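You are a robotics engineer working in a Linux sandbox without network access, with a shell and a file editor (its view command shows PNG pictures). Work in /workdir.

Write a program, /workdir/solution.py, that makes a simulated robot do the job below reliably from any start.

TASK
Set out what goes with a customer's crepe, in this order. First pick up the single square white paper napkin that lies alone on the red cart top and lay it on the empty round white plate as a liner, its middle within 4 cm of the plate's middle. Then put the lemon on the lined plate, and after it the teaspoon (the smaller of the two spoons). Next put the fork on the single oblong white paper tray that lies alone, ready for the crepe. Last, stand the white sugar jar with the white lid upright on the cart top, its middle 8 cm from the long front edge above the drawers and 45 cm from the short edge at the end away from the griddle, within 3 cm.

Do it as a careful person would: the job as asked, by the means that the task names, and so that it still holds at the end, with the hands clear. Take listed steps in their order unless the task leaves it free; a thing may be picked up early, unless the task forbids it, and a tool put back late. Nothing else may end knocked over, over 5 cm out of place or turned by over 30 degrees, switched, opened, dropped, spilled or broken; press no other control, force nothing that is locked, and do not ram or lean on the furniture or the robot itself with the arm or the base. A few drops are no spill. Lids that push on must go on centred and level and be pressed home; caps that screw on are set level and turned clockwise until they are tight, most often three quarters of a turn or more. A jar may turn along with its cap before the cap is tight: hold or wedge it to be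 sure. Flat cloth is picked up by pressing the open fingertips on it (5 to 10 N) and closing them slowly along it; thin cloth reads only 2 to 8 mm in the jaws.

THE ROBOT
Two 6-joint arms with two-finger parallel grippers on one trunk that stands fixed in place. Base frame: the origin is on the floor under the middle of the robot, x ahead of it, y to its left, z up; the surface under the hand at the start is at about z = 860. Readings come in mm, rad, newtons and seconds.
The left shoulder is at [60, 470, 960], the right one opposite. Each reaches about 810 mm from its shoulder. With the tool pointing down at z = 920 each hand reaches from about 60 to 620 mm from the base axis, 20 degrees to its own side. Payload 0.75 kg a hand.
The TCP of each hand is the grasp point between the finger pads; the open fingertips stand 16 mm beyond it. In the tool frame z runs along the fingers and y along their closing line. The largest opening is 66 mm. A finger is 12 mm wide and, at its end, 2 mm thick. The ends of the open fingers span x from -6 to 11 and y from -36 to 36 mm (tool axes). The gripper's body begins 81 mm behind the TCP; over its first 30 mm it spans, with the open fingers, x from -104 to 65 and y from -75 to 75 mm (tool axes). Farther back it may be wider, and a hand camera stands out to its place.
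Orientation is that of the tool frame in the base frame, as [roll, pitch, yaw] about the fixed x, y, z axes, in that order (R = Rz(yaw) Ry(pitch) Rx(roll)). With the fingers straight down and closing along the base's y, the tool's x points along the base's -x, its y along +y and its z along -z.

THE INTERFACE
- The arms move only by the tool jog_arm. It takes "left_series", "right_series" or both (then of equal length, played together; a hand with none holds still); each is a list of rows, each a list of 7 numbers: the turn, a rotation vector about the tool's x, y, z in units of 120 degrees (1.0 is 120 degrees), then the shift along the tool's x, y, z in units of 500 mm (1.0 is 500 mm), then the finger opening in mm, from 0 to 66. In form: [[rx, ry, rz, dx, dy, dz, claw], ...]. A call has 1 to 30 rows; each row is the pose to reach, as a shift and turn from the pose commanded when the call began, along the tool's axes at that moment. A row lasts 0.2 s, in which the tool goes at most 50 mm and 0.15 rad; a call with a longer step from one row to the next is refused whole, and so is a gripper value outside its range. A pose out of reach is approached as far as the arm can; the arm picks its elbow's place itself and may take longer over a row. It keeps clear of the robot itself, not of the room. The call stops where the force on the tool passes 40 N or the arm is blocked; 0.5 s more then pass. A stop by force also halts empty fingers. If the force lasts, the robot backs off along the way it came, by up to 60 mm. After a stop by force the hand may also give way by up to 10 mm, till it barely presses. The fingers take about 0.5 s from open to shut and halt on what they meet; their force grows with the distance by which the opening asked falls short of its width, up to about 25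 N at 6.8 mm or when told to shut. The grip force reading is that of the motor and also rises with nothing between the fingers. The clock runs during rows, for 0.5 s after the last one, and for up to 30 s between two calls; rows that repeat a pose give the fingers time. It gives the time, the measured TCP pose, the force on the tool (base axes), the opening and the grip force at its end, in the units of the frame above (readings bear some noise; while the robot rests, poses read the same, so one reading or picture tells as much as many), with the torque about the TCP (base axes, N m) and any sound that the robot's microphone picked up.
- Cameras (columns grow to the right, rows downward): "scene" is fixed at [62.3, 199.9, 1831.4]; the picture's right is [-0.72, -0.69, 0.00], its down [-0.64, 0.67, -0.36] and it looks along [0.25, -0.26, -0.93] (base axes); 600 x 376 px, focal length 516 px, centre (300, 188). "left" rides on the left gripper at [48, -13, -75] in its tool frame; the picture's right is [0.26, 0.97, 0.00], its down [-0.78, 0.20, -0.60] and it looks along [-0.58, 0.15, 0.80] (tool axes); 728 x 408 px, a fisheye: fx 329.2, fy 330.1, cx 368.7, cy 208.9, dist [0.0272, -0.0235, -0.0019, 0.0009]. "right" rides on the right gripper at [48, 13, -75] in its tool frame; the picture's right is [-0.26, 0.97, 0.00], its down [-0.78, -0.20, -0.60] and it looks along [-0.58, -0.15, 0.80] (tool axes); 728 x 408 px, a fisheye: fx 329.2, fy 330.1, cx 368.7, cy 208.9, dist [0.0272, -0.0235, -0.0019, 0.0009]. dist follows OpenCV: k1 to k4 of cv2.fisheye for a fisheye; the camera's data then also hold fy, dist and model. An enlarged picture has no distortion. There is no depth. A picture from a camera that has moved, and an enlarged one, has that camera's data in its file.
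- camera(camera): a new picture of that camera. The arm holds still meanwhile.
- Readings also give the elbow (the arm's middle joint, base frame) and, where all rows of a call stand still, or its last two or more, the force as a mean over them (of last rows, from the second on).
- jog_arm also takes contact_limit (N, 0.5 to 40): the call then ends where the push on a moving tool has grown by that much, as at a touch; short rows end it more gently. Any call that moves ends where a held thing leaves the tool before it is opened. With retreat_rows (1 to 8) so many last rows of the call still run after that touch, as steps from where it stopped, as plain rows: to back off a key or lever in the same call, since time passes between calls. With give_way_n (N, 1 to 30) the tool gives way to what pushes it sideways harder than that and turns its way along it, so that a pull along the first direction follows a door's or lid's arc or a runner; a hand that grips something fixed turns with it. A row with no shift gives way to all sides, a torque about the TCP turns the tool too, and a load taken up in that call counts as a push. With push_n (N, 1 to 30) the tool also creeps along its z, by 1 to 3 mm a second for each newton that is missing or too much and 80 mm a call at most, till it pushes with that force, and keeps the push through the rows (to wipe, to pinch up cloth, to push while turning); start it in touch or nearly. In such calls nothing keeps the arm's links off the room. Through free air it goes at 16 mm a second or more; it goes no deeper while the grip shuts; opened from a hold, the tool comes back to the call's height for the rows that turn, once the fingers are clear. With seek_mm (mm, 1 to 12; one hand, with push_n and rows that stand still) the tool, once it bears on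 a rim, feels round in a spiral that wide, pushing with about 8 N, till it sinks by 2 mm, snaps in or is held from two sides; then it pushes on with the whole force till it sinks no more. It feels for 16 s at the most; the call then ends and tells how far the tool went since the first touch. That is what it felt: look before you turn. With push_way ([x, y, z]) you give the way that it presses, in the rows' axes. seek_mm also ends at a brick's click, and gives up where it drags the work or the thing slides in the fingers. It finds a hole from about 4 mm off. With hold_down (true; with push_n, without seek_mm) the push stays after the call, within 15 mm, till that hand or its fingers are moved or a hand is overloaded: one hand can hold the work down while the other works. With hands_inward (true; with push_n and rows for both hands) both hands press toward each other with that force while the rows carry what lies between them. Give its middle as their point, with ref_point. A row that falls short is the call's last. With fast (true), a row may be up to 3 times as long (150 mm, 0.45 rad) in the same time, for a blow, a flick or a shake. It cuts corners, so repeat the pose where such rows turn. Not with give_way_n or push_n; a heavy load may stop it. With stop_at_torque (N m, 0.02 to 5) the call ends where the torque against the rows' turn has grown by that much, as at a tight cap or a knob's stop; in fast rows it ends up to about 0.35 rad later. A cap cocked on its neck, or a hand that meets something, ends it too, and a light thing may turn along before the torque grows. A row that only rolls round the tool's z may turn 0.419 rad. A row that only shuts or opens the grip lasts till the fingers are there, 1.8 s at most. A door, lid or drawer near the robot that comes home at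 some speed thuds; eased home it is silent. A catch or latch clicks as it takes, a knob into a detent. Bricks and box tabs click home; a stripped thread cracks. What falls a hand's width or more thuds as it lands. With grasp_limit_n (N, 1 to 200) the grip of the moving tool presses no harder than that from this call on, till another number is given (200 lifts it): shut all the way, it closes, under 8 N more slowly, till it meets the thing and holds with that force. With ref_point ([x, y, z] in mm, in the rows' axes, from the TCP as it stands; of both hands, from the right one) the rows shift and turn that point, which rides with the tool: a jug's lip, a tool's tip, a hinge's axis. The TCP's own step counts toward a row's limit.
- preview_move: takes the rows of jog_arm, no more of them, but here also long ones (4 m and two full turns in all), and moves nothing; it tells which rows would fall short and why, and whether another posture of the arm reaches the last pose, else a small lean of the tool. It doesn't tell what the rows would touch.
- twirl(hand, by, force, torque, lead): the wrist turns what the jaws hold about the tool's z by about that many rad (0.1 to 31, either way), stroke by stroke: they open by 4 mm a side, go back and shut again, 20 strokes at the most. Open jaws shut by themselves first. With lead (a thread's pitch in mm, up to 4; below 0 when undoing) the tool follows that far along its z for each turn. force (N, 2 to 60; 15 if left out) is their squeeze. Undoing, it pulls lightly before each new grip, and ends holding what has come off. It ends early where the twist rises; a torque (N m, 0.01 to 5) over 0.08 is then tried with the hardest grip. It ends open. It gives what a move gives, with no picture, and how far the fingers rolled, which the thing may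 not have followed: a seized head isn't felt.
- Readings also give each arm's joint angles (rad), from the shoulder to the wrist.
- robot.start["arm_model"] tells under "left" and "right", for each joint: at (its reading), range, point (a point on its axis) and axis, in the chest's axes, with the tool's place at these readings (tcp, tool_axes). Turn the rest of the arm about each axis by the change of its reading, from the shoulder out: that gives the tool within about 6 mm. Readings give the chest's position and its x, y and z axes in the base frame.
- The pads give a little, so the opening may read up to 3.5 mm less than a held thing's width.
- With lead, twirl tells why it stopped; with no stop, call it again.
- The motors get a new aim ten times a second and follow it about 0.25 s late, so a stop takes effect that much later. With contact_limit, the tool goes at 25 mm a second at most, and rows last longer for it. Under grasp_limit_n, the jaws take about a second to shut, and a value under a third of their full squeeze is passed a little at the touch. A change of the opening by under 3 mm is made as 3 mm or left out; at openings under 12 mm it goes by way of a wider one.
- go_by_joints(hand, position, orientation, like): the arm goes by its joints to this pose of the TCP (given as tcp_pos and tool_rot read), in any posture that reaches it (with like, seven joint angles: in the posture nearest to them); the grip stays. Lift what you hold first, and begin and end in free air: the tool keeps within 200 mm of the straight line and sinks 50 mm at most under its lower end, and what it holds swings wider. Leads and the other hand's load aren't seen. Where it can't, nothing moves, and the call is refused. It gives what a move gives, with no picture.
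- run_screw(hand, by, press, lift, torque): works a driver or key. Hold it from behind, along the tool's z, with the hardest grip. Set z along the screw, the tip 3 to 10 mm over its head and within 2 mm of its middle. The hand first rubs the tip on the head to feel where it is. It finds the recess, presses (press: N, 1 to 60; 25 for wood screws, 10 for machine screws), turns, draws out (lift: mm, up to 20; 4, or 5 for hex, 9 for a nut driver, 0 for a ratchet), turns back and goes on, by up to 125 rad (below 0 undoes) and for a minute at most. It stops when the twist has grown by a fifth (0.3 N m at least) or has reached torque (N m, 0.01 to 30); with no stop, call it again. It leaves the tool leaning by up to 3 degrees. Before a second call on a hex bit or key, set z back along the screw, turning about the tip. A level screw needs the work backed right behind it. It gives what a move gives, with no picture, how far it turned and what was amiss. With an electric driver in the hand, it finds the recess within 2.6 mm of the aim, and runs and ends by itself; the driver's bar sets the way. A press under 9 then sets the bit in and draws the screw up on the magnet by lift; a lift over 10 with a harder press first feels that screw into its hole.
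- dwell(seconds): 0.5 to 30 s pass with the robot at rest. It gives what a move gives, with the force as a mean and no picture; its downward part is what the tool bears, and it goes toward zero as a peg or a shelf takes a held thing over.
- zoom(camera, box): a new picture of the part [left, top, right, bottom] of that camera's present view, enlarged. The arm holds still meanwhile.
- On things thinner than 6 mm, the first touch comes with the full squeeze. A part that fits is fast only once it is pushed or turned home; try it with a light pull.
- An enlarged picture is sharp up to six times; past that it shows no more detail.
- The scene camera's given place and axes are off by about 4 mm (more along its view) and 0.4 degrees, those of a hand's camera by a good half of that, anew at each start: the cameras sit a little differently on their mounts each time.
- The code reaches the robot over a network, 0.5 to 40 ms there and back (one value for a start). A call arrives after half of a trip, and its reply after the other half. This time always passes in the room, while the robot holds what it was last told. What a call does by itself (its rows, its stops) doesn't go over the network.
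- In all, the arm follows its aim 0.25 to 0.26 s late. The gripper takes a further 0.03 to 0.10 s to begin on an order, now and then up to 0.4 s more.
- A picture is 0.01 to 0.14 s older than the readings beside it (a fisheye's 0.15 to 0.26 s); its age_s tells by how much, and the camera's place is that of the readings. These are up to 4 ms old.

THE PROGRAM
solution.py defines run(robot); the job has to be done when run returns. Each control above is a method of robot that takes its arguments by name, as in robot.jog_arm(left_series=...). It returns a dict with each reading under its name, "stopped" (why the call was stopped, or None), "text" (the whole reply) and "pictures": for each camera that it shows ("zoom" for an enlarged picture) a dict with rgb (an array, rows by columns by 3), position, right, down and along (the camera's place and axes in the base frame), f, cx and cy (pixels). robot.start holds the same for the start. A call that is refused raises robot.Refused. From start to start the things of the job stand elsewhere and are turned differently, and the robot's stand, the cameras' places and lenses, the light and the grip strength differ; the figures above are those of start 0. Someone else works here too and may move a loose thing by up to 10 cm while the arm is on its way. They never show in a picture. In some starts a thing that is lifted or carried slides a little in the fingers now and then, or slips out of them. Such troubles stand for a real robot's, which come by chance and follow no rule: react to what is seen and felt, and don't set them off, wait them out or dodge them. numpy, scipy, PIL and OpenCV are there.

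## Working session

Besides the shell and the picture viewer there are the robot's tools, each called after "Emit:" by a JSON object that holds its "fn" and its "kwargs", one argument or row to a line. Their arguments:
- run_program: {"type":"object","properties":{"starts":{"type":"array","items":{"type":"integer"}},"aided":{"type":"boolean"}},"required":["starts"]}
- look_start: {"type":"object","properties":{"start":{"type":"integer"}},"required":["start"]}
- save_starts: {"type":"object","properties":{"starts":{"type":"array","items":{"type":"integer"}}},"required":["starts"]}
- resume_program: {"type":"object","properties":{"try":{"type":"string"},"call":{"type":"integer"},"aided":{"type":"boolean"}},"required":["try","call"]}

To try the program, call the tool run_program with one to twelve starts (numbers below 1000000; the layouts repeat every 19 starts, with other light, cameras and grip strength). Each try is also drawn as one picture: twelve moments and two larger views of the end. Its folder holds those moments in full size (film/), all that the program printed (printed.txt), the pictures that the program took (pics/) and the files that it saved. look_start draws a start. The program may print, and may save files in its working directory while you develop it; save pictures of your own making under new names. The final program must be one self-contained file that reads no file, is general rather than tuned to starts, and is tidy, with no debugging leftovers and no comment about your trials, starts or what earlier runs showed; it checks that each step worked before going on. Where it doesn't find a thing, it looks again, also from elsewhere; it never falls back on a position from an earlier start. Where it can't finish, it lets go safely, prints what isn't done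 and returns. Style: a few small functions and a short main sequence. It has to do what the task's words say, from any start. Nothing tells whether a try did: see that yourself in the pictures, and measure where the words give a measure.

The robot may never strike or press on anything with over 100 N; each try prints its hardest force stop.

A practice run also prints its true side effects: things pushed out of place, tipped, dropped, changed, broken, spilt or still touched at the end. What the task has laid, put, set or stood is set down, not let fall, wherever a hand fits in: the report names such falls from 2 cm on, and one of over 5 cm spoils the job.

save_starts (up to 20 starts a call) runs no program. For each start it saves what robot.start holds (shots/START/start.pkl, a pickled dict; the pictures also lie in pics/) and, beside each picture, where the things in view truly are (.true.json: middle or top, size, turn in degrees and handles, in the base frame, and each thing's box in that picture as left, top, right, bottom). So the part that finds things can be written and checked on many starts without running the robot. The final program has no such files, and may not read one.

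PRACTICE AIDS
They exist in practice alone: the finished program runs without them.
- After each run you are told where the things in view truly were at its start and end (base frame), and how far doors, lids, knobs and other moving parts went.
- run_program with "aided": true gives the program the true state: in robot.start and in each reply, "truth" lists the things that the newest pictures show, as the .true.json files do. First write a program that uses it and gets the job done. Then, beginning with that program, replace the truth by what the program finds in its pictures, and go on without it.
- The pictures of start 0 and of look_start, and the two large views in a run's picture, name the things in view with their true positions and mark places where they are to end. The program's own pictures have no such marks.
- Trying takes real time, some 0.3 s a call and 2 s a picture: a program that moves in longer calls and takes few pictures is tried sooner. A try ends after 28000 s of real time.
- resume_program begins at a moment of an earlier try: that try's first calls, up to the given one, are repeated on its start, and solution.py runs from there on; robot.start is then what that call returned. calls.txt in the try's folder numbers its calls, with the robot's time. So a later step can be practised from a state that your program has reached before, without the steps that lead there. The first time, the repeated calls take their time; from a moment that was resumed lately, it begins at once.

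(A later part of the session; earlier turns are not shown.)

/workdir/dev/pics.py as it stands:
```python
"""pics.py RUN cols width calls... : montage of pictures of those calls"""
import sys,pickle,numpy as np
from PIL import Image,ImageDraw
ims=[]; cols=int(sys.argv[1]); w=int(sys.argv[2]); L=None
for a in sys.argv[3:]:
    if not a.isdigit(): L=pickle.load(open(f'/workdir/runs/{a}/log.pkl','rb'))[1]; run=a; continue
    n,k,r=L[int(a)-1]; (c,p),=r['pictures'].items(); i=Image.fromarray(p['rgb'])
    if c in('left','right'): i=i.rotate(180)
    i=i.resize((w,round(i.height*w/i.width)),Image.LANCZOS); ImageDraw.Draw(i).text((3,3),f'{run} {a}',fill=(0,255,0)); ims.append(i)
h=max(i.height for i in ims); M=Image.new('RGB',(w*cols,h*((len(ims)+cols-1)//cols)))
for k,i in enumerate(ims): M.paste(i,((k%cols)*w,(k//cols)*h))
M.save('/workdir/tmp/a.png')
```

Emit:
{"fn": "run_program", "kwargs": {
  "starts": [1000,1001,1002,1003,1004,1005,1006,1007],
  "aided": true
}}

```text
start 1000: the program ran to its end; ended at 546 s after 239 calls; force stops 0; side effects: teaspoon was let fall 4 cm into its place; fork was let fall 3 cm into its place; picture: runs/031_start1000/film.png
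truly, at the start (base frame, mm): paper napkin middle [290.0, 280.0, 860.0], its own corners [[227.0, 338.0, 860.0], [232.0, 217.0, 860.0], [353.0, 222.0, 860.0], [348.0, 343.0, 860.0]], 100% lying open; side plate middle [480.0, 260.0, 870.0], turned -90.0 degrees; lemon middle [439.0, 86.0, 888.0], turned 4.0 degrees; teaspoon middle [560.0, 88.0, 867.0], turned -37.0 degrees; fork middle [370.0, 50.0, 871.0], turned -90.0 degrees; paper tray middle [270.0, 50.0, 864.0], turned 0.0 degrees; sugar jar middle [450.0, -100.0, 928.0], turned -90.0 degrees; cart front strip top [320.0, 540.0, 860.0], turned -90.0 degrees; white sugar lid middle [450.0, -100.0, 994.0], turned -90.0 degrees; crepe griddle plug middle [510.0, 543.0, 978.0], turned 180.0 degrees; steel ladle tray middle [715.0, 297.0, 868.0], turned -89.0 degrees; crepe middle [620.0, -250.0, 866.0], its own corners [[534.0, -164.0, 866.0], [533.0, -337.0, 866.0], [707.0, -337.0, 866.0], [695.0, -149.0, 866.0]], 100% lying open; crepe platter middle [620.0, -250.0, 869.0], turned -90.0 degrees; oil dish middle [680.0, 540.0, 875.0], turned -90.0 degrees
truly, at the end (base frame, mm): paper napkin middle [478.0, 262.0, 871.0], its own corners [[421.0, 310.0, 872.0], [425.0, 212.0, 873.0], [532.0, 212.0, 866.0], [534.0, 309.0, 866.0]], 81% lying open; side plate middle [480.0, 260.0, 870.0], turned -90.0 degrees; lemon middle [480.0, 286.0, 895.0], turned 3.0 degrees; teaspoon middle [484.0, 214.0, 878.0], turned 7.0 degrees; fork middle [308.0, 50.0, 869.0], turned -90.0 degrees; paper tray middle [253.0, 51.0, 864.0], turned -3.0 degrees; sugar jar middle [450.0, -100.0, 928.0], turned -90.0 degrees; cart front strip top [320.0, 540.0, 860.0], turned -90.0 degrees
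truly, parts that move: cart locker drawer slides from 0 (shut) to 475 (open) mm: 0 at the start, 0 to 0 on the way, 0 at the end
the teaspoon is not where it was
FAULT teaspoon 0.71
injected
FAULT fork 0.46
injected
the fork is not where it was
the fork is not where it was
not found: fork; not done: fork

start 1001: the program ran to its end; ended at 339 s after 197 calls; force stops 0; side effects: none; picture: runs/031_start1001/film.png
truly, at the start (base frame, mm): paper napkin middle [290.0, 280.0, 860.0], its own corners [[227.0, 338.0, 860.0], [232.0, 217.0, 860.0], [353.0, 222.0, 860.0], [348.0, 343.0, 860.0]], 100% lying open; side plate middle [480.0, 260.0, 870.0], turned -90.0 degrees; lemon middle [434.0, 4.0, 888.0], turned 79.0 degrees; teaspoon middle [565.0, 77.0, 867.0], turned 112.0 degrees; fork middle [370.0, 50.0, 871.0], turned -90.0 degrees; paper tray middle [270.0, 50.0, 864.0], turned 0.0 degrees; sugar jar middle [450.0, -100.0, 928.0], turned -90.0 degrees; cart front strip top [320.0, 540.0, 860.0], turned -90.0 degrees; white sugar lid middle [450.0, -100.0, 994.0], turned -90.0 degrees; crepe griddle plug middle [510.0, 543.0, 978.0], turned -180.0 degrees; crepe middle [620.0, -250.0, 866.0], its own corners [[534.0, -164.0, 866.0], [533.0, -337.0, 866.0], [707.0, -337.0, 866.0], [695.0, -149.0, 866.0]], 100% lying open; crepe platter middle [620.0, -250.0, 869.0], turned -90.0 degrees
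truly, at the end (base frame, mm): paper napkin middle [477.0, 263.0, 871.0], its own corners [[427.0, 317.0, 874.0], [412.0, 223.0, 872.0], [530.0, 207.0, 870.0], [534.0, 300.0, 870.0]], 82% lying open; side plate middle [480.0, 260.0, 870.0], turned -90.0 degrees; lemon middle [488.0, 289.0, 895.0], turned -180.0 degrees; teaspoon middle [465.0, 219.0, 877.0], turned 159.0 degrees; fork middle [254.0, 48.0, 874.0], turned -87.0 degrees; paper tray middle [254.0, 53.0, 864.0], turned 0.0 degrees; sugar jar middle [450.0, -100.0, 928.0], turned -90.0 degrees; cart front strip top [320.0, 540.0, 860.0], turned -90.0 degrees
the fingers do not hold the teaspoon
FAULT teaspoon 0.49
injected
FAULT fork 0.63
injected

start 1002: the program ran to its end; ended at 293 s after 174 calls; force stops 0; side effects: none; picture: runs/031_start1002/film.png
truly, at the start (base frame, mm): paper napkin middle [340.0, 330.0, 860.0], its own corners [[277.0, 388.0, 860.0], [282.0, 267.0, 860.0], [403.0, 272.0, 860.0], [398.0, 393.0, 860.0]], 100% lying open; side plate middle [530.0, 310.0, 870.0], turned -90.0 degrees; lemon middle [489.0, 60.0, 888.0], turned 177.0 degrees; teaspoon middle [586.0, 137.0, 867.0], turned 15.0 degrees; fork middle [420.0, 100.0, 871.0], turned -90.0 degrees; paper tray middle [320.0, 100.0, 864.0], turned 0.0 degrees; sugar jar middle [500.0, -50.0, 928.0], turned -90.0 degrees; cart front strip top [370.0, 590.0, 860.0], turned -90.0 degrees; white sugar lid middle [500.0, -50.0, 994.0], turned -90.0 degrees; crepe griddle plug middle [560.0, 593.0, 978.0], turned -180.0 degrees; steel ladle tray middle [765.0, 347.0, 868.0], turned -89.0 degrees; oil dish middle [730.0, 590.0, 875.0], turned -90.0 degrees; crepe griddle cord middle [561.0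, 744.0, 875.0]
truly, at the end (base frame, mm): paper napkin middle [527.0, 310.0, 871.0], its own corners [[471.0, 353.0, 866.0], [468.0, 273.0, 868.0], [573.0, 246.0, 872.0], [583.0, 361.0, 866.0]], 85% lying open; side plate middle [530.0, 310.0, 870.0], turned -90.0 degrees; lemon middle [539.0, 333.0, 895.0], turned 178.0 degrees; teaspoon middle [547.0, 278.0, 875.0], turned 33.0 degrees; fork middle [311.0, 107.0, 874.0], turned -95.0 degrees; paper tray middle [313.0, 105.0, 864.0], turned -7.0 degrees; sugar jar middle [500.0, -50.0, 928.0], turned -90.0 degrees; cart front strip top [370.0, 590.0, 860.0], turned -90.0 degrees
FAULT teaspoon 0.71
injected
FAULT fork 0.47
injected

start 1003: the program ran to its end; ended at 310 s after 177 calls; force stops 0; side effects: fork was let fall 3 cm into its place; picture: runs/031_start1003/film.png
truly, at the start (base frame, mm): paper napkin middle [290.0, 230.0, 860.0], its own corners [[227.0, 288.0, 860.0], [232.0, 167.0, 860.0], [353.0, 172.0, 860.0], [348.0, 293.0, 860.0]], 100% lying open; side plate middle [480.0, 210.0, 870.0], turned -90.0 degrees; lemon middle [448.0, -37.0, 888.0], turned -176.0 degrees; teaspoon middle [575.0, 7.0, 867.0], turned -42.0 degrees; fork middle [370.0, 0.0, 871.0], turned -90.0 degrees; paper tray middle [270.0, 0.0, 864.0], turned 0.0 degrees; sugar jar middle [450.0, -150.0, 928.0], turned -90.0 degrees; cart front strip top [320.0, 490.0, 860.0], turned -90.0 degrees; white sugar lid middle [450.0, -150.0, 994.0], turned -90.0 degrees; crepe middle [620.0, -300.0, 866.0], its own corners [[534.0, -214.0, 866.0], [533.0, -387.0, 866.0], [707.0, -387.0, 866.0], [695.0, -199.0, 866.0]], 100% lying open; crepe platter middle [620.0, -300.0, 869.0], turned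 -90.0 degrees
truly, at the end (base frame, mm): paper napkin middle [481.0, 211.0, 870.0], its own corners [[418.0, 260.0, 866.0], [429.0, 162.0, 868.0], [542.0, 168.0, 875.0], [532.0, 257.0, 869.0]], 86% lying open; side plate middle [472.0, 217.0, 870.0], turned -86.0 degrees; lemon middle [480.0, 244.0, 895.0], turned 175.0 degrees; teaspoon middle [464.0, 184.0, 875.0], turned -16.0 degrees; fork middle [269.0, 5.0, 875.0], turned -88.0 degrees; paper tray middle [269.0, 0.0, 864.0], turned -1.0 degrees; sugar jar middle [450.0, -150.0, 928.0], turned -90.0 degrees; cart front strip top [320.0, 490.0, 860.0], turned -90.0 degrees; white sugar lid middle [450.0, -150.0, 994.0], turned -90.0 degrees
FAULT teaspoon 0.68
injected
FAULT fork 0.46
injected
the fork is not where it was
the left hand was stopped: stopped in row 4 (left hand): the held thing left the tool; the commanded pose is now the measured one

start 1004: the program ran to its end; ended at 420 s after 166 calls; force stops 0; side effects: teaspoon tipped; teaspoon was dropped, not set down; teaspoon was let fall 5 cm into its place; picture: runs/031_start1004/film.png
truly, at the start (base frame, mm): paper napkin middle [290.0, 280.0, 860.0], its own corners [[227.0, 338.0, 860.0], [232.0, 217.0, 860.0], [353.0, 222.0, 860.0], [348.0, 343.0, 860.0]], 100% lying open; side plate middle [480.0, 260.0, 870.0], turned -90.0 degrees; lemon middle [447.0, 47.0, 888.0], turned 132.0 degrees; teaspoon middle [664.0, 69.0, 867.0], turned -3.0 degrees; fork middle [370.0, 50.0, 871.0], turned -90.0 degrees; paper tray middle [270.0, 50.0, 864.0], turned 0.0 degrees; sugar jar middle [450.0, -100.0, 928.0], turned -90.0 degrees; cart front strip top [320.0, 540.0, 860.0], turned -90.0 degrees; white sugar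 lid middle [450.0, -100.0, 994.0], turned -90.0 degrees; crepe griddle plug middle [510.0, 543.0, 978.0], turned 180.0 degrees; oil dish middle [680.0, 540.0, 875.0], turned -90.0 degrees; steel ladle tray middle [715.0, 297.0, 868.0], turned -89.0 degrees; crepe griddle cord middle [511.0, 693.0, 875.0]; oiling pad middle [800.0, 540.0, 899.0], turned -90.0 degrees; crepe middle [620.0, -250.0, 866.0], its own corners [[534.0, -164.0, 866.0], [533.0, -337.0, 866.0], [707.0, -337.0, 866.0], [695.0, -149.0, 866.0]], 100% lying open; crepe platter middle [620.0, -250.0, 869.0], turned -90.0 degrees
truly, at the end (base frame, mm): paper napkin middle [481.0, 261.0, 871.0], its own corners [[421.0, 308.0, 871.0], [422.0, 212.0, 881.0], [541.0, 210.0, 879.0], [534.0, 307.0, 866.0]], 84% lying open; side plate middle [480.0, 260.0, 870.0], turned -90.0 degrees; lemon middle [488.0, 290.0, 895.0], turned -178.0 degrees; teaspoon middle [549.0, 187.0, 867.0], turned 23.0 degrees; fork middle [370.0, 50.0, 871.0], turned -90.0 degrees; paper tray middle [270.0, 50.0, 864.0], turned 0.0 degrees; sugar jar middle [450.0, -100.0, 928.0], turned -90.0 degrees; cart front strip top [320.0, 540.0, 860.0], turned -90.0 degrees
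truly, parts that move: cart locker drawer slides from 0 (shut) to 475 (open) mm: 0 at the start, 0 to 0 on the way, 0 at the end
FAULT teaspoon 0.59
injected
the teaspoon is not where it was
not found: teaspoon; not done: teaspoon, fork

start 1005: the program ran to its end; ended at 328 s after 190 calls; force stops 0; side effects: none; picture: runs/031_start1005/film.png
truly, at the start (base frame, mm): paper napkin middle [340.0, 330.0, 860.0], its own corners [[277.0, 388.0, 860.0], [282.0, 267.0, 860.0], [403.0, 272.0, 860.0], [398.0, 393.0, 860.0]], 100% lying open; side plate middle [530.0, 310.0, 870.0], turned -90.0 degrees; lemon middle [500.0, 85.0, 888.0], turned 159.0 degrees; teaspoon middle [649.0, 110.0, 867.0], turned 176.0 degrees; fork middle [420.0, 100.0, 871.0], turned -90.0 degrees; paper tray middle [320.0, 100.0, 864.0], turned 0.0 degrees; sugar jar middle [500.0, -50.0, 928.0], turned -90.0 degrees; cart front strip top [370.0, 590.0, 860.0], turned -90.0 degrees; white sugar lid middle [500.0, -50.0, 994.0], turned -90.0 degrees; crepe griddle plug middle [560.0, 593.0, 978.0], turned -180.0 degrees
truly, at the end (base frame, mm): paper napkin middle [529.0, 316.0, 871.0], its own corners [[472.0, 363.0, 863.0], [472.0, 270.0, 866.0], [588.0, 275.0, 874.0], [590.0, 356.0, 879.0]], 76% lying open; side plate middle [516.0, 320.0, 870.0], turned -91.0 degrees; lemon middle [531.0, 338.0, 895.0], turned 175.0 degrees; teaspoon middle [510.0, 277.0, 877.0], turned -176.0 degrees; fork middle [275.0, 105.0, 874.0], turned -88.0 degrees; paper tray middle [276.0, 103.0, 864.0], turned 1.0 degrees; sugar jar middle [500.0, -50.0, 928.0], turned -90.0 degrees; cart front strip top [370.0, 590.0, 860.0], turned -90.0 degrees
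FAULT teaspoon 0.63
injected
the teaspoon is not where it was
FAULT fork 0.56
injected

start 1006: the program ran to its end; ended at 390 s after 227 calls; force stops 0; side effects: none; picture: runs/031_start1006/film.png
truly, at the start (base frame, mm): paper napkin middle [290.0, 330.0, 860.0], its own corners [[228.0, 388.0, 860.0], [232.0, 267.0, 860.0], [353.0, 272.0, 860.0], [348.0, 393.0, 860.0]], 100% lying open; side plate middle [480.0, 310.0, 870.0], turned -90.0 degrees; lemon middle [448.0, 133.0, 888.0], turned 39.0 degrees; teaspoon middle [584.0, 73.0, 867.0], turned 170.0 degrees; fork middle [370.0, 100.0, 871.0], turned -90.0 degrees; paper tray middle [270.0, 100.0, 864.0], turned 0.0 degrees; sugar jar middle [450.0, -50.0, 928.0], turned -90.0 degrees; cart front strip top [320.0, 590.0, 860.0], turned -90.0 degrees; white sugar lid middle [450.0, -50.0, 994.0], turned -90.0 degrees; crepe griddle plug middle [510.0, 593.0, 978.0], turned 180.0 degrees; crepe middle [620.0, -200.0, 866.0], its own corners [[534.0, -114.0, 866.0], [533.0, -287.0, 866.0], [707.0, -287.0, 866.0], [695.0, -99.0, 866.0]], 100% lying open; crepe platter middle [620.0, -200.0, 869.0], turned -90.0 degrees; steel ladle tray middle [715.0, 347.0, 868.0], turned -89.0 degrees
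truly, at the end (base frame, mm): paper napkin middle [478.0, 308.0, 871.0], its own corners [[424.0, 356.0, 866.0], [421.0, 261.0, 871.0], [536.0, 263.0, 866.0], [537.0, 350.0, 866.0]], 82% lying open; side plate middle [480.0, 310.0, 870.0], turned -90.0 degrees; lemon middle [484.0, 339.0, 895.0], turned -2.0 degrees; teaspoon middle [480.0, 274.0, 876.0], turned -174.0 degrees; fork middle [263.0, 97.0, 874.0], turned -87.0 degrees; paper tray middle [263.0, 99.0, 864.0], turned 1.0 degrees; sugar jar middle [450.0, -50.0, 928.0], turned -90.0 degrees; cart front strip top [320.0, 590.0, 860.0], turned -90.0 degrees
FAULT teaspoon 0.47
injected
the teaspoon is not where it was
the left hand was stopped: stopped in row 7 (left hand): the held thing left the tool; the commanded pose is now the measured one
FAULT fork 0.62
injected
the fork is not where it was

start 1007: the program ran to its end; ended at 288 s after 171 calls; force stops 0; side effects: none; picture: runs/031_start1007/film.png
truly, at the start (base frame, mm): paper napkin middle [290.0, 230.0, 860.0], its own corners [[227.0, 288.0, 860.0], [232.0, 167.0, 860.0], [353.0, 172.0, 860.0], [348.0, 293.0, 860.0]], 100% lying open; side plate middle [480.0, 210.0, 870.0], turned -90.0 degrees; lemon middle [432.0, -5.0, 888.0], turned -95.0 degrees; teaspoon middle [554.0, 20.0, 867.0], turned -67.0 degrees; fork middle [370.0, 0.0, 871.0], turned -90.0 degrees; paper tray middle [270.0, 0.0, 864.0], turned 0.0 degrees; sugar jar middle [450.0, -150.0, 928.0], turned -90.0 degrees; cart front strip top [320.0, 490.0, 860.0], turned -90.0 degrees; white sugar lid middle [450.0, -150.0, 994.0], turned -90.0 degrees; crepe griddle plug middle [510.0, 493.0, 978.0], turned -180.0 degrees
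truly, at the end (base frame, mm): paper napkin middle [477.0, 218.0, 870.0], its own corners [[414.0, 262.0, 874.0], [421.0, 168.0, 876.0], [539.0, 169.0, 870.0], [526.0, 269.0, 871.0]], 87% lying open; side plate middle [480.0, 211.0, 870.0], turned -90.0 degrees; lemon middle [485.0, 242.0, 895.0], turned -4.0 degrees; teaspoon middle [454.0, 181.0, 876.0], turned -36.0 degrees; fork middle [258.0, -8.0, 874.0], turned -83.0 degrees; paper tray middle [257.0, -3.0, 864.0], turned 4.0 degrees; sugar jar middle [450.0, -150.0, 928.0], turned -90.0 degrees; cart front strip top [320.0, 490.0, 860.0], turned -90.0 degrees; white sugar lid middle [450.0, -150.0, 994.0], turned -90.0 degrees
FAULT teaspoon 0.76
injected
FAULT fork 0.55
injected
```

```bash
cd /workdir; for s in 0 1 2 3 4 5 6 7; do echo "== $s"; grep -E "FAULT|along|TROUBLE|^FOUND.*(teasp|fork)|grasp off" runs/031_start100$s/trace.txt | awk '/FAULT/{on=1} on' | sed -e 's/Thing(name=//' -e 's/place=array//' -e 's/np.float[0-9]*//g' -e 's/, score.*off/ off/' | cut -c1-100 | tr '\n' '|'; echo; done
```

```text
== 0
FAULT teaspoon 0.71|TROUBLE injected|FOUND 'teaspoon', ([487.9, 218.8, 874. ]), yaw=(0.15707963267948966) off 46|FOUND 'fork', ([377.5,  56. , 875. ]), yaw=(4.71238898038469) off 102|   along 2 rim 0 [  0. 175.   0.]|   grasp off [-4.3 -0.3  2.9]|FAULT fork 0.46|TROUBLE injected|FOUND 'fork', ([189. ,  78.5, 875. ]), yaw=(1.6057029118347832) off 74|TROUBLE the fork is not where it was|FOUND 'fork', ([203.5,  55. , 875. ]), yaw=(4.782202150464463) off 56|TROUBLE the fork is not where it was|
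== 1
FAULT teaspoon 0.49|TROUBLE injected|FOUND 'teaspoon', ([492.5, 116.5, 868. ]), yaw=(2.722713633111154) off 140|   along 2 rim 0 [174.4   0.7 -15.3]|   grasp off [ 0.5 -2.4  1.2]|FOUND 'teaspoon', ([471.9, 216.1, 874. ]), yaw=(2.7576202181510405) off 43|FOUND 'fork', ([379.,  48., 875.]), yaw=(4.71238898038469) off 101|   along 2 rim 0 [  0. 175.   0.]|   grasp off [ 0.5 -1.1 -1.5]|FAULT fork 0.63|TROUBLE injected|FOUND 'fork', ([325.,  45., 875.]), yaw=(4.6600291028248595) off 65|   along 2 rim 4 [  0.7 174.4 -15.3]|   grasp off [-0.3 -0.1 -3.9]|FOUND 'fork', ([265.4,  46.8, 877. ]), yaw=(4.76474885794452) off 4|
== 2
FAULT teaspoon 0.71|TROUBLE injected|FOUND 'teaspoon', ([557.4, 237.2, 874. ]), yaw=(0.15707963267948966) off 78|   along -46 rim 13 [   0.7 -174.4   15.3]|   grasp off [-0.9 -0.6  0.3]|FOUND 'teaspoon', ([551.6, 279.2, 874. ]), yaw=(0.593411945678072) off 36|FOUND 'fork', ([426., 100., 875.]), yaw=(4.71238898038469) off 101|   along 2 rim 0 [  0. 175.   0.]|   grasp off [-3.3 -1.2  2.1]|FAULT fork 0.47|TROUBLE injected|FOUND 'fork', ([384.,  94., 875.]), yaw=(4.60766922526503) off 67|   along 2 rim 8 [  0.7 174.4 -15.3]|   grasp off [-0.5  0.2  2.6]|FOUND 'fork', ([317.2, 106. , 877. ]), yaw=(4.625122517784973) off 1|
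== 3
FAULT teaspoon 0.68|TROUBLE injected|FOUND 'teaspoon', ([503.5, 116. , 874. ]), yaw=(6.178465552059927) off 98|   along -46 rim 6 [  0. 175.   0.]|   grasp off [ 1.4 -0.8  3.4]|FOUND 'teaspoon', ([470.5, 187.1, 874. ]), yaw=(6.056292504420323) off 34|FOUND 'fork', ([374. ,   1.5, 875. ]), yaw=(4.71238898038469) off 101|   along 2 rim 0 [  0. 170.   0.]|   grasp off [-3.4  0.   0.5]|FAULT fork 0.46|TROUBLE injected|FOUND 'fork', ([325.5,   4.1, 875. ]), yaw=(4.642575810304917) off 51|TROUBLE the fork is not where it was|FOUND 'fork', ([325.5,   4.1, 875. ]), yaw=(4.642575810304917) off 51|   along 2 rim 4 [  0. 175.   0.]|   grasp off [-1.   0.4  1.8]|TROUBLE the left hand was stopped: stopped in row 4 (left hand): the held thing left the tool; the c|FOUND 'fork', ([273.2,   8.1, 877. ]), yaw=(4.747295565424577) off 5|
== 4
FAULT teaspoon 0.59|TROUBLE injected|FOUND 'teaspoon', ([371.5,  31.5, 868. ]), yaw=(4.71238898038469) off 254|TROUBLE the teaspoon is not where it was|
== 5
FAULT teaspoon 0.63|TROUBLE injected|FOUND 'teaspoon', ([580.5, 211.5, 868. ]), yaw=(3.3684854563490556) off 104|TROUBLE the teaspoon is not where it was|FOUND 'teaspoon', ([581. , 211.5, 868. ]), yaw=(3.3684854563490556) off 120|   along -22 rim 0 [172.4   1.3 -30.4]|   grasp off [ 0.9 -0.1  5.6]|FOUND 'teaspoon', ([513.5, 272.4, 874. ]), yaw=(3.159045946109736) off 42|FOUND 'fork', ([421.5,  96.5, 875. ]), yaw=(4.71238898038469) off 101|   along 2 rim 0 [  0. 175.   0.]|   grasp off [ 2.3 -0.2 -0.1]|FAULT fork 0.56|TROUBLE injected|FOUND 'fork', ([371.5,  93. , 875. ]), yaw=(4.6600291028248595) off 97|   along 2 rim 0 [  0. 180.   0.]|   grasp off [ 0.3 -0.7 -0.7]|FOUND 'fork', ([278.2, 103.1, 877. ]), yaw=(4.747295565424577) off 4|
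== 6
FAULT teaspoon 0.47|TROUBLE injected|FOUND 'teaspoon', ([536. , 167.5, 868. ]), yaw=(3.07177948351002) off 152|TROUBLE the teaspoon is not where it was|FOUND 'teaspoon', ([487.,  86., 868.]), yaw=(3.1764992386296798) off 224|   along 2 rim 0 [-178.5    0.    23.5]|   grasp off [2.1 0.9 3. ]|TROUBLE the left hand was stopped: stopped in row 7 (left hand): the held thing left the tool; the c|FOUND 'teaspoon', ([502., 169., 868.]), yaw=(3.2288591161895095) off 142|   along 2 rim 0 [-179.8    0.     7.9]|   grasp off [ 0.7 -0.6  1.9]|FOUND 'teaspoon', ([482.1, 274.4, 874. ]), yaw=(3.2114058236695664) off 36|FOUND 'fork', ([373.5, 100. , 875. ]), yaw=(4.71238898038469) off 103|   along 2 rim 0 [  0. 180.   0.]|   grasp off [-2.3 -1.   1.8]|FAULT fork 0.62|TROUBLE injected|FOUND 'fork', ([315.8,  96.4, 875. ]), yaw=(4.590215932745087) off 57|TROUBLE the fork is not where it was|FOUND 'fork', ([315.8,  96.6, 875. ]), yaw=(4.590215932745087) off 57|   along 2 rim 0 [  0. 180.   0.]|   grasp off [-0.7 -1.7  0.4]|FOUND 'fork', ([266.8,  97.6, 877. ]), yaw=(4.76474885794452) off 3|
== 7
FAULT teaspoon 0.76|TROUBLE injected|FOUND 'teaspoon', ([500., 135., 874.]), yaw=(5.672320068981571) off 84|   along -46 rim 4 [  0. 180.   0.]|   grasp off [ 0.3 -1.2  2.8]|FOUND 'teaspoon', ([455.7, 188.1, 874. ]), yaw=(5.689773361501515) off 39|FOUND 'fork', ([375. ,   6.5, 875. ]), yaw=(4.71238898038469) off 103|   along 2 rim 0 [  0. 170.   0.]|   grasp off [-1.9 -1.1 -1.3]|FAULT fork 0.55|TROUBLE injected|FOUND 'fork', ([327.5,   9. , 875. ]), yaw=(4.729842272904633) off 69|   along -22 rim 7 [  0.3 174.8  -7.6]|   grasp off [-0.6 -0.3  2. ]|FOUND 'fork', ([262.4,  -0.2, 877. ]), yaw=(4.834562028024292) off 4|
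```

```bash
cd /workdir && cat dev/slips.py; python dev/slips.py 2>&1 | tail -40
```

```text
import glob,pickle,numpy as np,os,sys
for run in sorted(glob.glob('/workdir/runs/0*')):
    if not os.path.exists(run+'/log.pkl') or '022_' in run or os.path.basename(run)<(sys.argv[1:]+['008'])[0]: continue
    L=pickle.load(open(run+'/log.pkl','rb'))[1]; step=None; S={}
    for l in open(run+'/trace.txt'):
        if l.startswith('STEP'): step=l.split()[1]
        if l.split() and l.split()[0].isdigit(): S[int(l.split()[0])]=step
    for i,(n,k,r) in enumerate(L):
        if 'left the tool' in (r.get('stopped') or ''):
            side='left' if 'left_series' in k else 'right'; name={'jar':'sugar jar','napkin':'paper napkin'}.get(S.get(i+1),S.get(i+1))
            nxt=[t for x in L[i+1:] if x[2].get('pictures') for t in x[2].get('truth',[]) if t['name']==name][:1]
            prev=L[i-1][2]
            print(run[14:],i+1,name,r['stopped'][11:17],'from',np.round(prev.get(side+'_tcp_pos',0)),'at',np.round(r[side+'_tcp_pos']),'w',prev.get(side+'_gripper_width'),prev.get(side+'_gripper_force'),r[side+'_gripper_width'],[(t['centre'],t.get('yaw'),t.get('tilt')) for t in nxt])
011_start10 75 teaspoon row 4  from [581.  15. 883.] at [585.  12. 906.] w 6.2 20.8 0.0 [([601.0, 2.0, 867.0], -29.0, 5)]
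011_start4 68 teaspoon row 2  from [543.  92. 879.] at [543.  92. 879.] w 28.1 0.2 0.0 [([546.0, 65.0, 867.0], -110.0, 18)]
011_start8 110 fork row 7  from [374. 100. 904.] at [275. 100. 914.] w 6.5 30.6 0.0 [([276.0, 109.0, 875.0], -85.0, 3)]
011_start9 132 fork row 6  from [378.   2. 895.] at [378.   2. 888.] w 7.4 21.4 0.0 [([382.0, -6.0, 871.0], -89.0, 0)]
021_start103 109 fork row 6  from [370.  90. 877.] at [371.  95. 906.] w 5.7 32.6 0.0 [([370.0, 112.0, 871.0], -90.0, 0)]
023_start115 73 teaspoon row 7  from [578.  38. 936.] at [519. 135. 942.] w 4.4 32.6 0.0 [([599.0, 128.0, 868.0], 163.0, 176)]
025_start215 123 fork row 2  from [365.  95. 885.] at [366.  93. 897.] w 5.4 32.9 0.0 [([366.0, 108.0, 871.0], -89.0, 0)]
025_start216 109 fork row 4  from [343. 142. 886.] at [348. 139. 917.] w 6.1 32.7 0.0 [([343.0, 153.0, 871.0], -97.0, 0)]
026_start218 209 sugar jar row 2  from [ 293. -153.  972.] at [ 287. -155.  946.] w 57.7 30.9 44.4 [([455.0, -92.0, 928.0], -67.0, 0)]
029_start219 229 fork row 2  from [333.   7. 902.] at [334.   4. 912.] w 6.9 25.8 0.0 [([333.0, 5.0, 871.0], -91.0, 0)]
031_start1003 169 fork row 4  from [320.  -6. 911.] at [266.  -9. 915.] w 6.1 32.7 0.0 [([269.0, 5.0, 875.0], -88.0, 3)]
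031_start1006 116 teaspoon row 7  from [480.  86. 919.] at [477. 206. 924.] w 4.2 32.9 0.0 [([500.0, 170.0, 867.0], -173.0, 18)]
```

```bash
cd /workdir && for r in 031_start1000 031_start1004 031_start1005; do echo == $r; awk '/FAULT/{on=1} on' runs/$r/trace.txt | grep -E "zoom|FAULT|rivals|black|closer|AROUND|camera" | cut -c1-150 | head -32; done
```

```text
== 031_start1000
FAULT teaspoon 0.71
96 camera {'camera': 'scene'} 
97 zoom {'camera': 'scene', 'box': [289.1013220571764, 224.89365912271538, 457.9340518712247, 330.695503139519]} 
   black teaspoon 236
98 zoom {'camera': 'scene', 'box': [207.21733736102777, 143.81259666665113, 368.31914318188336, 244.7697283143873]} 
   black fork 0
99 zoom {'camera': 'scene', 'box': [203.75239784165387, 180.55138767111598, 369.8008906148615, 284.60844314232605]} 
   rivals [377.5  56.  860. ] tea 0.53 0.26; tab 0.61 0.66; for 0.75 0.91;
101 camera {'camera': 'left'} 
103 camera {'camera': 'left'} 
   closer fork [375.   53.5 875. ] [-2.5 -2.5  0. ] 0 0.57 0.17 err [11.9 11.  -3.8] [3.9 0.2 2.5]
107 camera {'camera': 'left'} 
   closer fork [376.   48.2 875. ] [ 1. -7.  0.] 1 0.54 0.15 err [11.1 11.  -3.2] [3.7 0.4 2.3]
FAULT fork 0.46
123 camera {'camera': 'scene'} 
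124 zoom {'camera': 'scene', 'box': [208.31649649125922, 138.0289141906486, 368.44624311242154, 238.37688873991033]} 
   black fork 0
125 zoom {'camera': 'scene', 'box': [347.75820655442004, 271.97923428462195, 513.7487901427893, 376.0]} 
   rivals [665.  383.5 860. ] tea 0.55 0.32; tab 0.47 0.20; for 0.48 0.18;
126 zoom {'camera': 'scene', 'box': [205.48693304303418, 158.66175308410934, 368.5661377115188, 260.85805467635976]} 
   rivals [317.5  54.5 860. ] tea 0.48 0.23; tab 0.41 0.17; for 0.42 0.00;
127 zoom {'camera': 'scene', 'box': [215.14911081349584, 121.79263469534969, 372.03172448387323, 220.10573926211953]} 
   rivals [208.5  68.  860. ] tea 0.54 0.00; tab 0.41 0.00; for 0.43 0.00;
128 zoom {'camera': 'scene', 'box': [316.4224624178936, 270.2359364651885, 485.194904228763, 376.0]} 
   rivals [667.5 317.5 860. ] tea 0.54 0.00; tab 0.46 0.20; for 0.48 0.18;
129 zoom {'camera': 'scene', 'box': [296.464646505692, 269.32506888641456, 466.69060041034953, 376.0]} 
   rivals [662.5 275.5 860. ] tea 0.54 0.00; tab 0.41 0.00; for 0.44 0.00;
130 zoom {'camera': 'scene', 'box': [362.49395609078266, 272.91655210799865, 526.9888197482315, 376.0]} 
   rivals [662.5 414.5 860. ] tea 0.54 0.30; tab 0.46 0.20; for 0.43 0.00;
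131 zoom {'camera': 'scene', 'box': [200.36929014453355, 157.33289683100259, 363.16855006536775, 259.35376638139206]} 
   rivals [314.  41. 860.] tea 0.45 -0.07; tab 0.42 0.19; for 0.41 0.00;
132 zoom {'camera': 'scene', 'box': [270.0710649491534, 225.91149416398335, 439.0990272061314, 331.8356838450229]} 
== 031_start1004
FAULT teaspoon 0.59
87 camera {'camera': 'scene'} 
88 zoom {'camera': 'scene', 'box': [299.4944927882309, 209.17849670107944, 425.3067876959524, 288.0208681765848]} 
   black teaspoon 0
89 zoom {'camera': 'scene', 'box': [191.73931677836046, 258.8685674802631, 314.9404832279419, 336.0746317886675]} 
   rivals [717. -38. 860.] tea 0.60 0.23; tab 0.83 0.99; for 0.65 0.39;
90 zoom {'camera': 'scene', 'box': [248.38338573509873, 160.5580500159334, 376.10865985019757, 240.59922179472866]} 
   rivals [372.5  67.5 860. ] tea 0.60 0.27; tab 0.63 0.63; for 0.84 0.97;
91 zoom {'camera': 'scene', 'box': [241.19140408961147, 158.7047190071382, 368.96258951620126, 238.7746618744678]} 
   rivals [372.5  43.5 860. ] tea 0.52 0.29; tab 0.63 0.63; for 0.84 0.99;
92 zoom {'camera': 'scene', 'box': [368.9168119840445, 135.1815345074402, 487.47769282254393, 209.4796864995665]} 
   rivals [189.  411.5 860. ] tea 0.41 0.00; tab 0.47 0.00; for 0.53 0.00;
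93 zoom {'camera': 'scene', 'box': [377.43586562435183, 137.50388189291763, 495.1084517554097, 211.24536920171388]} 
   rivals [189.  438.5 860. ] tea 0.44 0.14; tab 0.48 0.15; for 0.45 0.00;
94 zoom {'camera': 'scene', 'box': [193.16619533311288, 250.63029944008113, 317.0578705832963, 328.2690825968627]} 
   rivals [691.5 -39.  860. ] tea 0.60 0.23; tab 0.83 0.98; for 0.65 0.33;
95 zoom {'camera': 'scene', 'box': [193.4388812985421, 249.35426030056476, 317.43530473562197, 327.05868565446815]} 
   rivals [687.5 -39.  860. ] tea 0.60 0.22; tab 0.83 0.97; for 0.65 0.32;
96 zoom {'camera': 'scene', 'box': [245.01132567760692, 159.3705912351769, 372.76086847918464, 239.42697139083225]} 
   rivals [371.5  56.  860. ] tea 0.52 0.29; tab 0.63 0.64; for 0.84 0.98;
97 zoom {'camera': 'scene', 'box': [243.43492701332153, 159.28163617655227, 371.19841142520335, 239.34675307466486]} 
   rivals [372.5  51.  860. ] tea 0.53 0.29; tab 0.63 0.63; for 0.84 0.99;
98 zoom {'camera': 'scene', 'box': [359.40749062528755, 132.90755783274648, 478.92459549414264, 207.80494355056237]} 
   rivals [190.  381.5 860. ] tea 0.44 0.00; tab 0.42 0.00; for 0.53 0.00;
99 zoom {'camera': 'scene', 'box': [325.4109353156888, 275.97227414464675, 444.90235941075264, 350.8535665775534]} 
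   rivals [661.  378.5 860. ] tea 0.52 0.23; tab 0.45 0.19; for 0.50 0.18;
100 zoom {'camera': 'scene', 'box': [254.55575876736637, 162.15764617869692, 382.19293586265366, 242.1436104917436]} 
   rivals [372.5  88.  860. ] tea 0.61 0.28; tab 0.63 0.63; for 0.84 0.98;
101 zoom {'camera': 'scene', 'box': [367.57963338586103, 135.1272631482141, 486.28859222081735, 209.51821068478674]} 
   rivals [190.  407.5 860. ] tea 0.43 0.03; tab 0.49 0.03; for 0.49 0.00;
102 zoom {'camera': 'scene', 'box': [218.64431495731307, 97.44066986402731, 343.0623467588772, 175.40930312634083]} 
   rivals [193.5 -84.5 860. ] tea 0.40 0.00; tab 0.39 0.00; for 0.49 0.00;
== 031_start1005
FAULT teaspoon 0.63
81 camera {'camera': 'scene'} 
82 zoom {'camera': 'scene', 'box': [276.5388570440563, 243.02806996337296, 425.3311345483977, 336.2712305327603]} 
   black teaspoon 0
83 zoom {'camera': 'scene', 'box': [146.2651907592055, 286.0468637459792, 289.80742946243015, 376.0]} 
   rivals [764.5   5.  860. ] tea 0.59 0.18; tab 0.79 0.92; for 0.64 0.14;
84 zoom {'camera': 'scene', 'box': [238.63750058716403, 251.4795151971385, 387.45612562316205, 344.73918688636394]} 
   rivals [582.  212.5 860. ] tea 0.65 0.74; tab 0.37 0.00; for 0.38 0.17;
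86 camera {'camera': 'left'} 
88 camera {'camera': 'left'} 
   closer teaspoon [575.5 210.  868. ] [-5.  -1.5  0. ] -1 0.35 0.09 err [-0.3  1.2 -2.4] [-0.7  2.7  0.4]
93 camera {'camera': 'left'} 
   closer teaspoon [601.1 227.8 868. ] [22. 17.  0.] 25 0.26 0.05 err [-0.1 -0.3 -4.9] [-1.7  2.7  0.6]
98 camera {'camera': 'scene'} 
99 zoom {'camera': 'scene', 'box': [281.73533490833734, 239.00470194756247, 430.3794567590621, 332.15501830735]} 
   black teaspoon 0
100 zoom {'camera': 'scene', 'box': [238.32072476482503, 251.18213008024804, 387.1543276476003, 344.45118788678724]} 
   rivals [581.5 211.5 860. ] tea 0.78 0.96; tab 0.39 0.00; for 0.41 0.17;
102 camera {'camera': 'left'} 
104 camera {'camera': 'left'} 
   closer teaspoon [585. 212. 868.] [4.  0.5 0. ] -3 0.40 0.00 err [-1.2 -1.8 -1.1] [-1.3  2.7 -0.7]
108 camera {'camera': 'left'} 
   closer teaspoon [582.2 211.5 868. ] [0. 0. 0.] 0 0.40 0.00 err [-0.8 -2.1 -1. ] [-1.3  2.7 -0.7]
117 camera {'camera': 'left'} 
120 camera {'camera': 'left'} 
128 camera {'camera': 'scene'} 
129 zoom {'camera': 'scene', 'box': [281.73533490833734, 239.00470194756247, 430.3794567590621, 332.15501830735]} 
   black teaspoon 392
130 zoom {'camera': 'scene', 'box': [224.1560944931589, 147.19168254686602, 372.235327516952, 239.98800190844307]} 
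   black fork 0
131 zoom {'camera': 'scene', 'box': [149.29460199601374, 285.46224553602644, 293.7697420980992, 376.0]} 
   rivals [735.   5. 860.] tea 0.59 0.17; tab 0.80 0.92; for 0.64 0.24;
```

```bash
cd /workdir && python dev/pics.py 3 520 031_start1000 123 124 031_start1004 87 88 031_start1005 82 88 93 99 108
```

```text
(no output)
```

View /workdir/tmp/a.png

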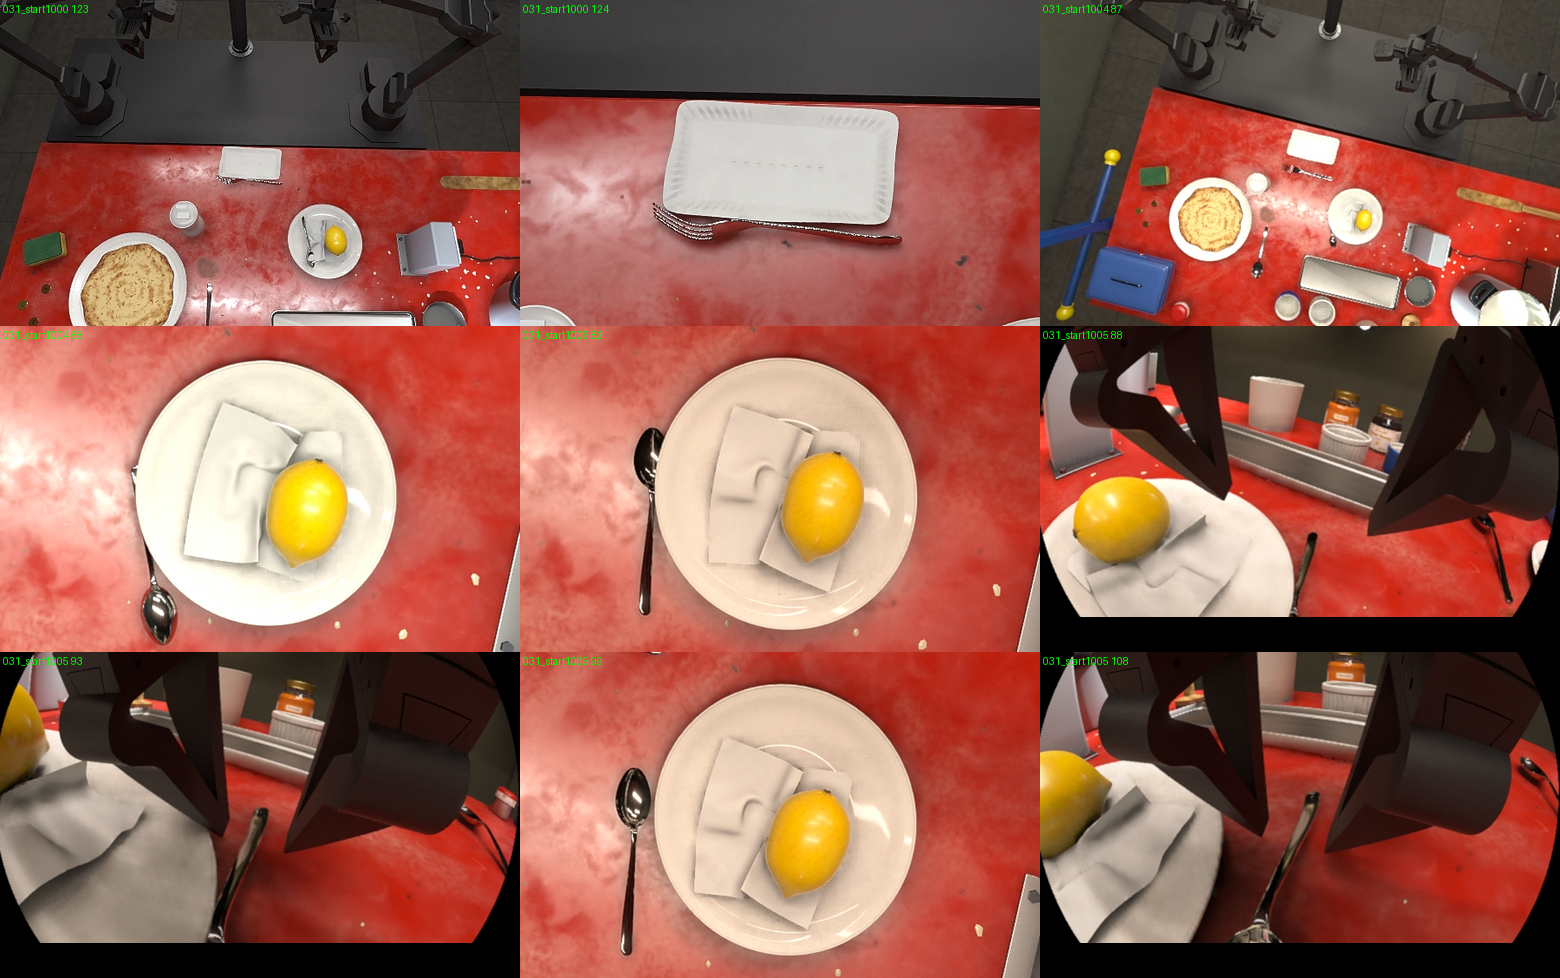

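```bash
cd /workdir && for r in 031_start1000 031_start1004; do echo == $r; awk '/FAULT/{on=1} on' runs/$r/trace.txt | grep -E "SURVEY|AROUND|FOUND|closer" | sed -e 's/\(plate\|platt\|tray\|jar\|lemon\|napki\) [^;]*; //g' | cut -c1-170 | tail -22; done; echo; grep -l AROUND runs/02*/trace.txt; grep -h -A1 AROUND runs/02[0-9]*/trace.txt | grep -E "AROUND|FOUND" | sed -e 's/\(plate\|platt\|tray\) [^;]*; //g' | cut -c1-170 | head -30
```

```text
== 031_start1000
   closer fork [187.5  49.5 875. ] [ -1.5 -29.    0. ] -5 0.36 -0.02 err [18.3 13.5 -0.5] [ 2.6 -1.7  2. ]
SURVEY teasp 662,414,91 0.52; table 314,58,265 0.47; [ 206. -590.  860.]
AROUND teasp 312,30,267 0.49;
AROUND teasp 492,220,8 0.47;
AROUND
AROUND lemon 496,295,5 0.59;
AROUND lemon 492,298,22 0.67;
AROUND
AROUND fork 204,55,274 0.41;
FOUND Thing(name='fork', place=array([203.5,  55. , 875. ]), yaw=np.float64(4.782202150464463), score=np.float32(0.41149837), whole=0.25878411531448364) off 56
   closer fork [190.  29. 875.] [-13.5 -26.    0. ] -8 0.34 -0.00 err [14.5 17.9 -3. ] [ 1.9 -2.6  1.8]
SURVEY teasp 662,414,91 0.52; table 314,58,265 0.47; [ 206. -590.  860.]
AROUND teasp 312,30,267 0.42;
AROUND teasp 490,220,8 0.46;
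AROUND table 193,64,88 0.44;
AROUND teasp 496,220,9 0.48;
AROUND lemon 492,298,22 0.67;
AROUND
AROUND fork 314,46,267 0.42;
AROUND tray 258,55,88 0.79;
AROUND jar 454,-96,0 0.26;
AROUND jar 450,-98,0 0.48;
== 031_start1004
SURVEY teasp 372,68,270 0.46; table 692,-39,2 0.68; [ 200. -598.  860.]
AROUND fork 371,52,270 0.70;
AROUND lemon 488,295,9 0.72;
AROUND tray 272,52,92 0.22;
AROUND table 696,-38,-2 0.60;
AROUND table 712,-42,1 0.50;
AROUND
AROUND teasp 372,32,270 0.55;
FOUND Thing(name='teaspoon', place=array([371.5,  31.5, 868. ]), yaw=np.float64(4.71238898038469), score=np.float32(0.5537417), whole=0.29305675625801086) off 254
   closer teaspoon [371.5  13.5 868. ] [  0. -18.   0.] 0 0.51 0.27 err [1.2 9.4 2.6] [ 2.6  1.6 -1.1]
SURVEY teasp 372,44,270 0.47; table 692,-39,2 0.68; [ 200. -598.  860.]
AROUND fork 371,52,270 0.71;
AROUND lemon 488,295,7 0.73;
AROUND lemon 486,294,23 0.69;
AROUND table 696,-38,-2 0.62;
AROUND table 710,-41,1 0.50;
AROUND
AROUND table 371,56,272 0.54;
AROUND tray 271,49,91 0.98;
AROUND fork 684,-42,6 0.60;
AROUND fork 684,-42,7 0.48;

runs/021_start103/trace.txt
runs/021_start115/trace.txt
runs/021_start166/trace.txt
runs/021_start30/trace.txt
runs/023_start115/trace.txt
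runs/023_start118/trace.txt
runs/024_start203/trace.txt
runs/025_start212/trace.txt
runs/025_start213/trace.txt
runs/025_start217/trace.txt
runs/026_start213/trace.txt
runs/026_start217/trace.txt
runs/029_start217/trace.txt
AROUND fork 272,102,271 0.69;
AROUND teasp 754,278,236 0.48; fork 268,46,272 0.71;
AROUND fork 320,100,271 0.68;
AROUND fork 258,46,269 0.69;
AROUND fork 256,44,269 0.46;
AROUND table 678,-46,4 0.59; fork 258,48,270 0.68;
AROUND jar 431,-104,0 0.57; table 686,-44,6 0.52;
AROUND teasp 760,285,235 0.48; fork 270,48,272 0.71;
AROUND teasp 198,-24,270 0.47; fork 274,88,271 0.63;
AROUND fork 259,50,271 0.65;
AROUND table 688,6,6 0.57;
AROUND table 681,6,8 0.54;
AROUND table 692,11,7 0.55; fork 270,95,271 0.64;
AROUND table 686,7,7 0.49;
AROUND lemon 488,344,11 0.85; teasp 504,281,19 0.64;
AROUND lemon 485,346,12 0.69; teasp 501,282,20 0.54;
AROUND lemon 488,342,13 0.62;
AROUND lemon 488,344,12 0.85; teasp 503,281,19 0.51; table 690,14,-1 0.65;
AROUND lemon 486,345,12 0.71; teasp 502,282,20 0.55; table 678,16,0 0.68;
AROUND table 690,14,-1 0.59;
AROUND teasp 272,89,273 0.61;
AROUND
AROUND fork 272,85,272 0.56;
AROUND
AROUND lemon 488,346,22 0.53; teasp 469,265,335 0.65;
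AROUND teasp 467,266,335 0.55;
AROUND table 189,59,90 0.46;
AROUND lemon 490,346,22 0.51; teasp 468,265,334 0.58;
AROUND lemon 482,348,27 0.57; teasp 468,266,335 0.48;
AROUND table 188,162,268 0.46;
```

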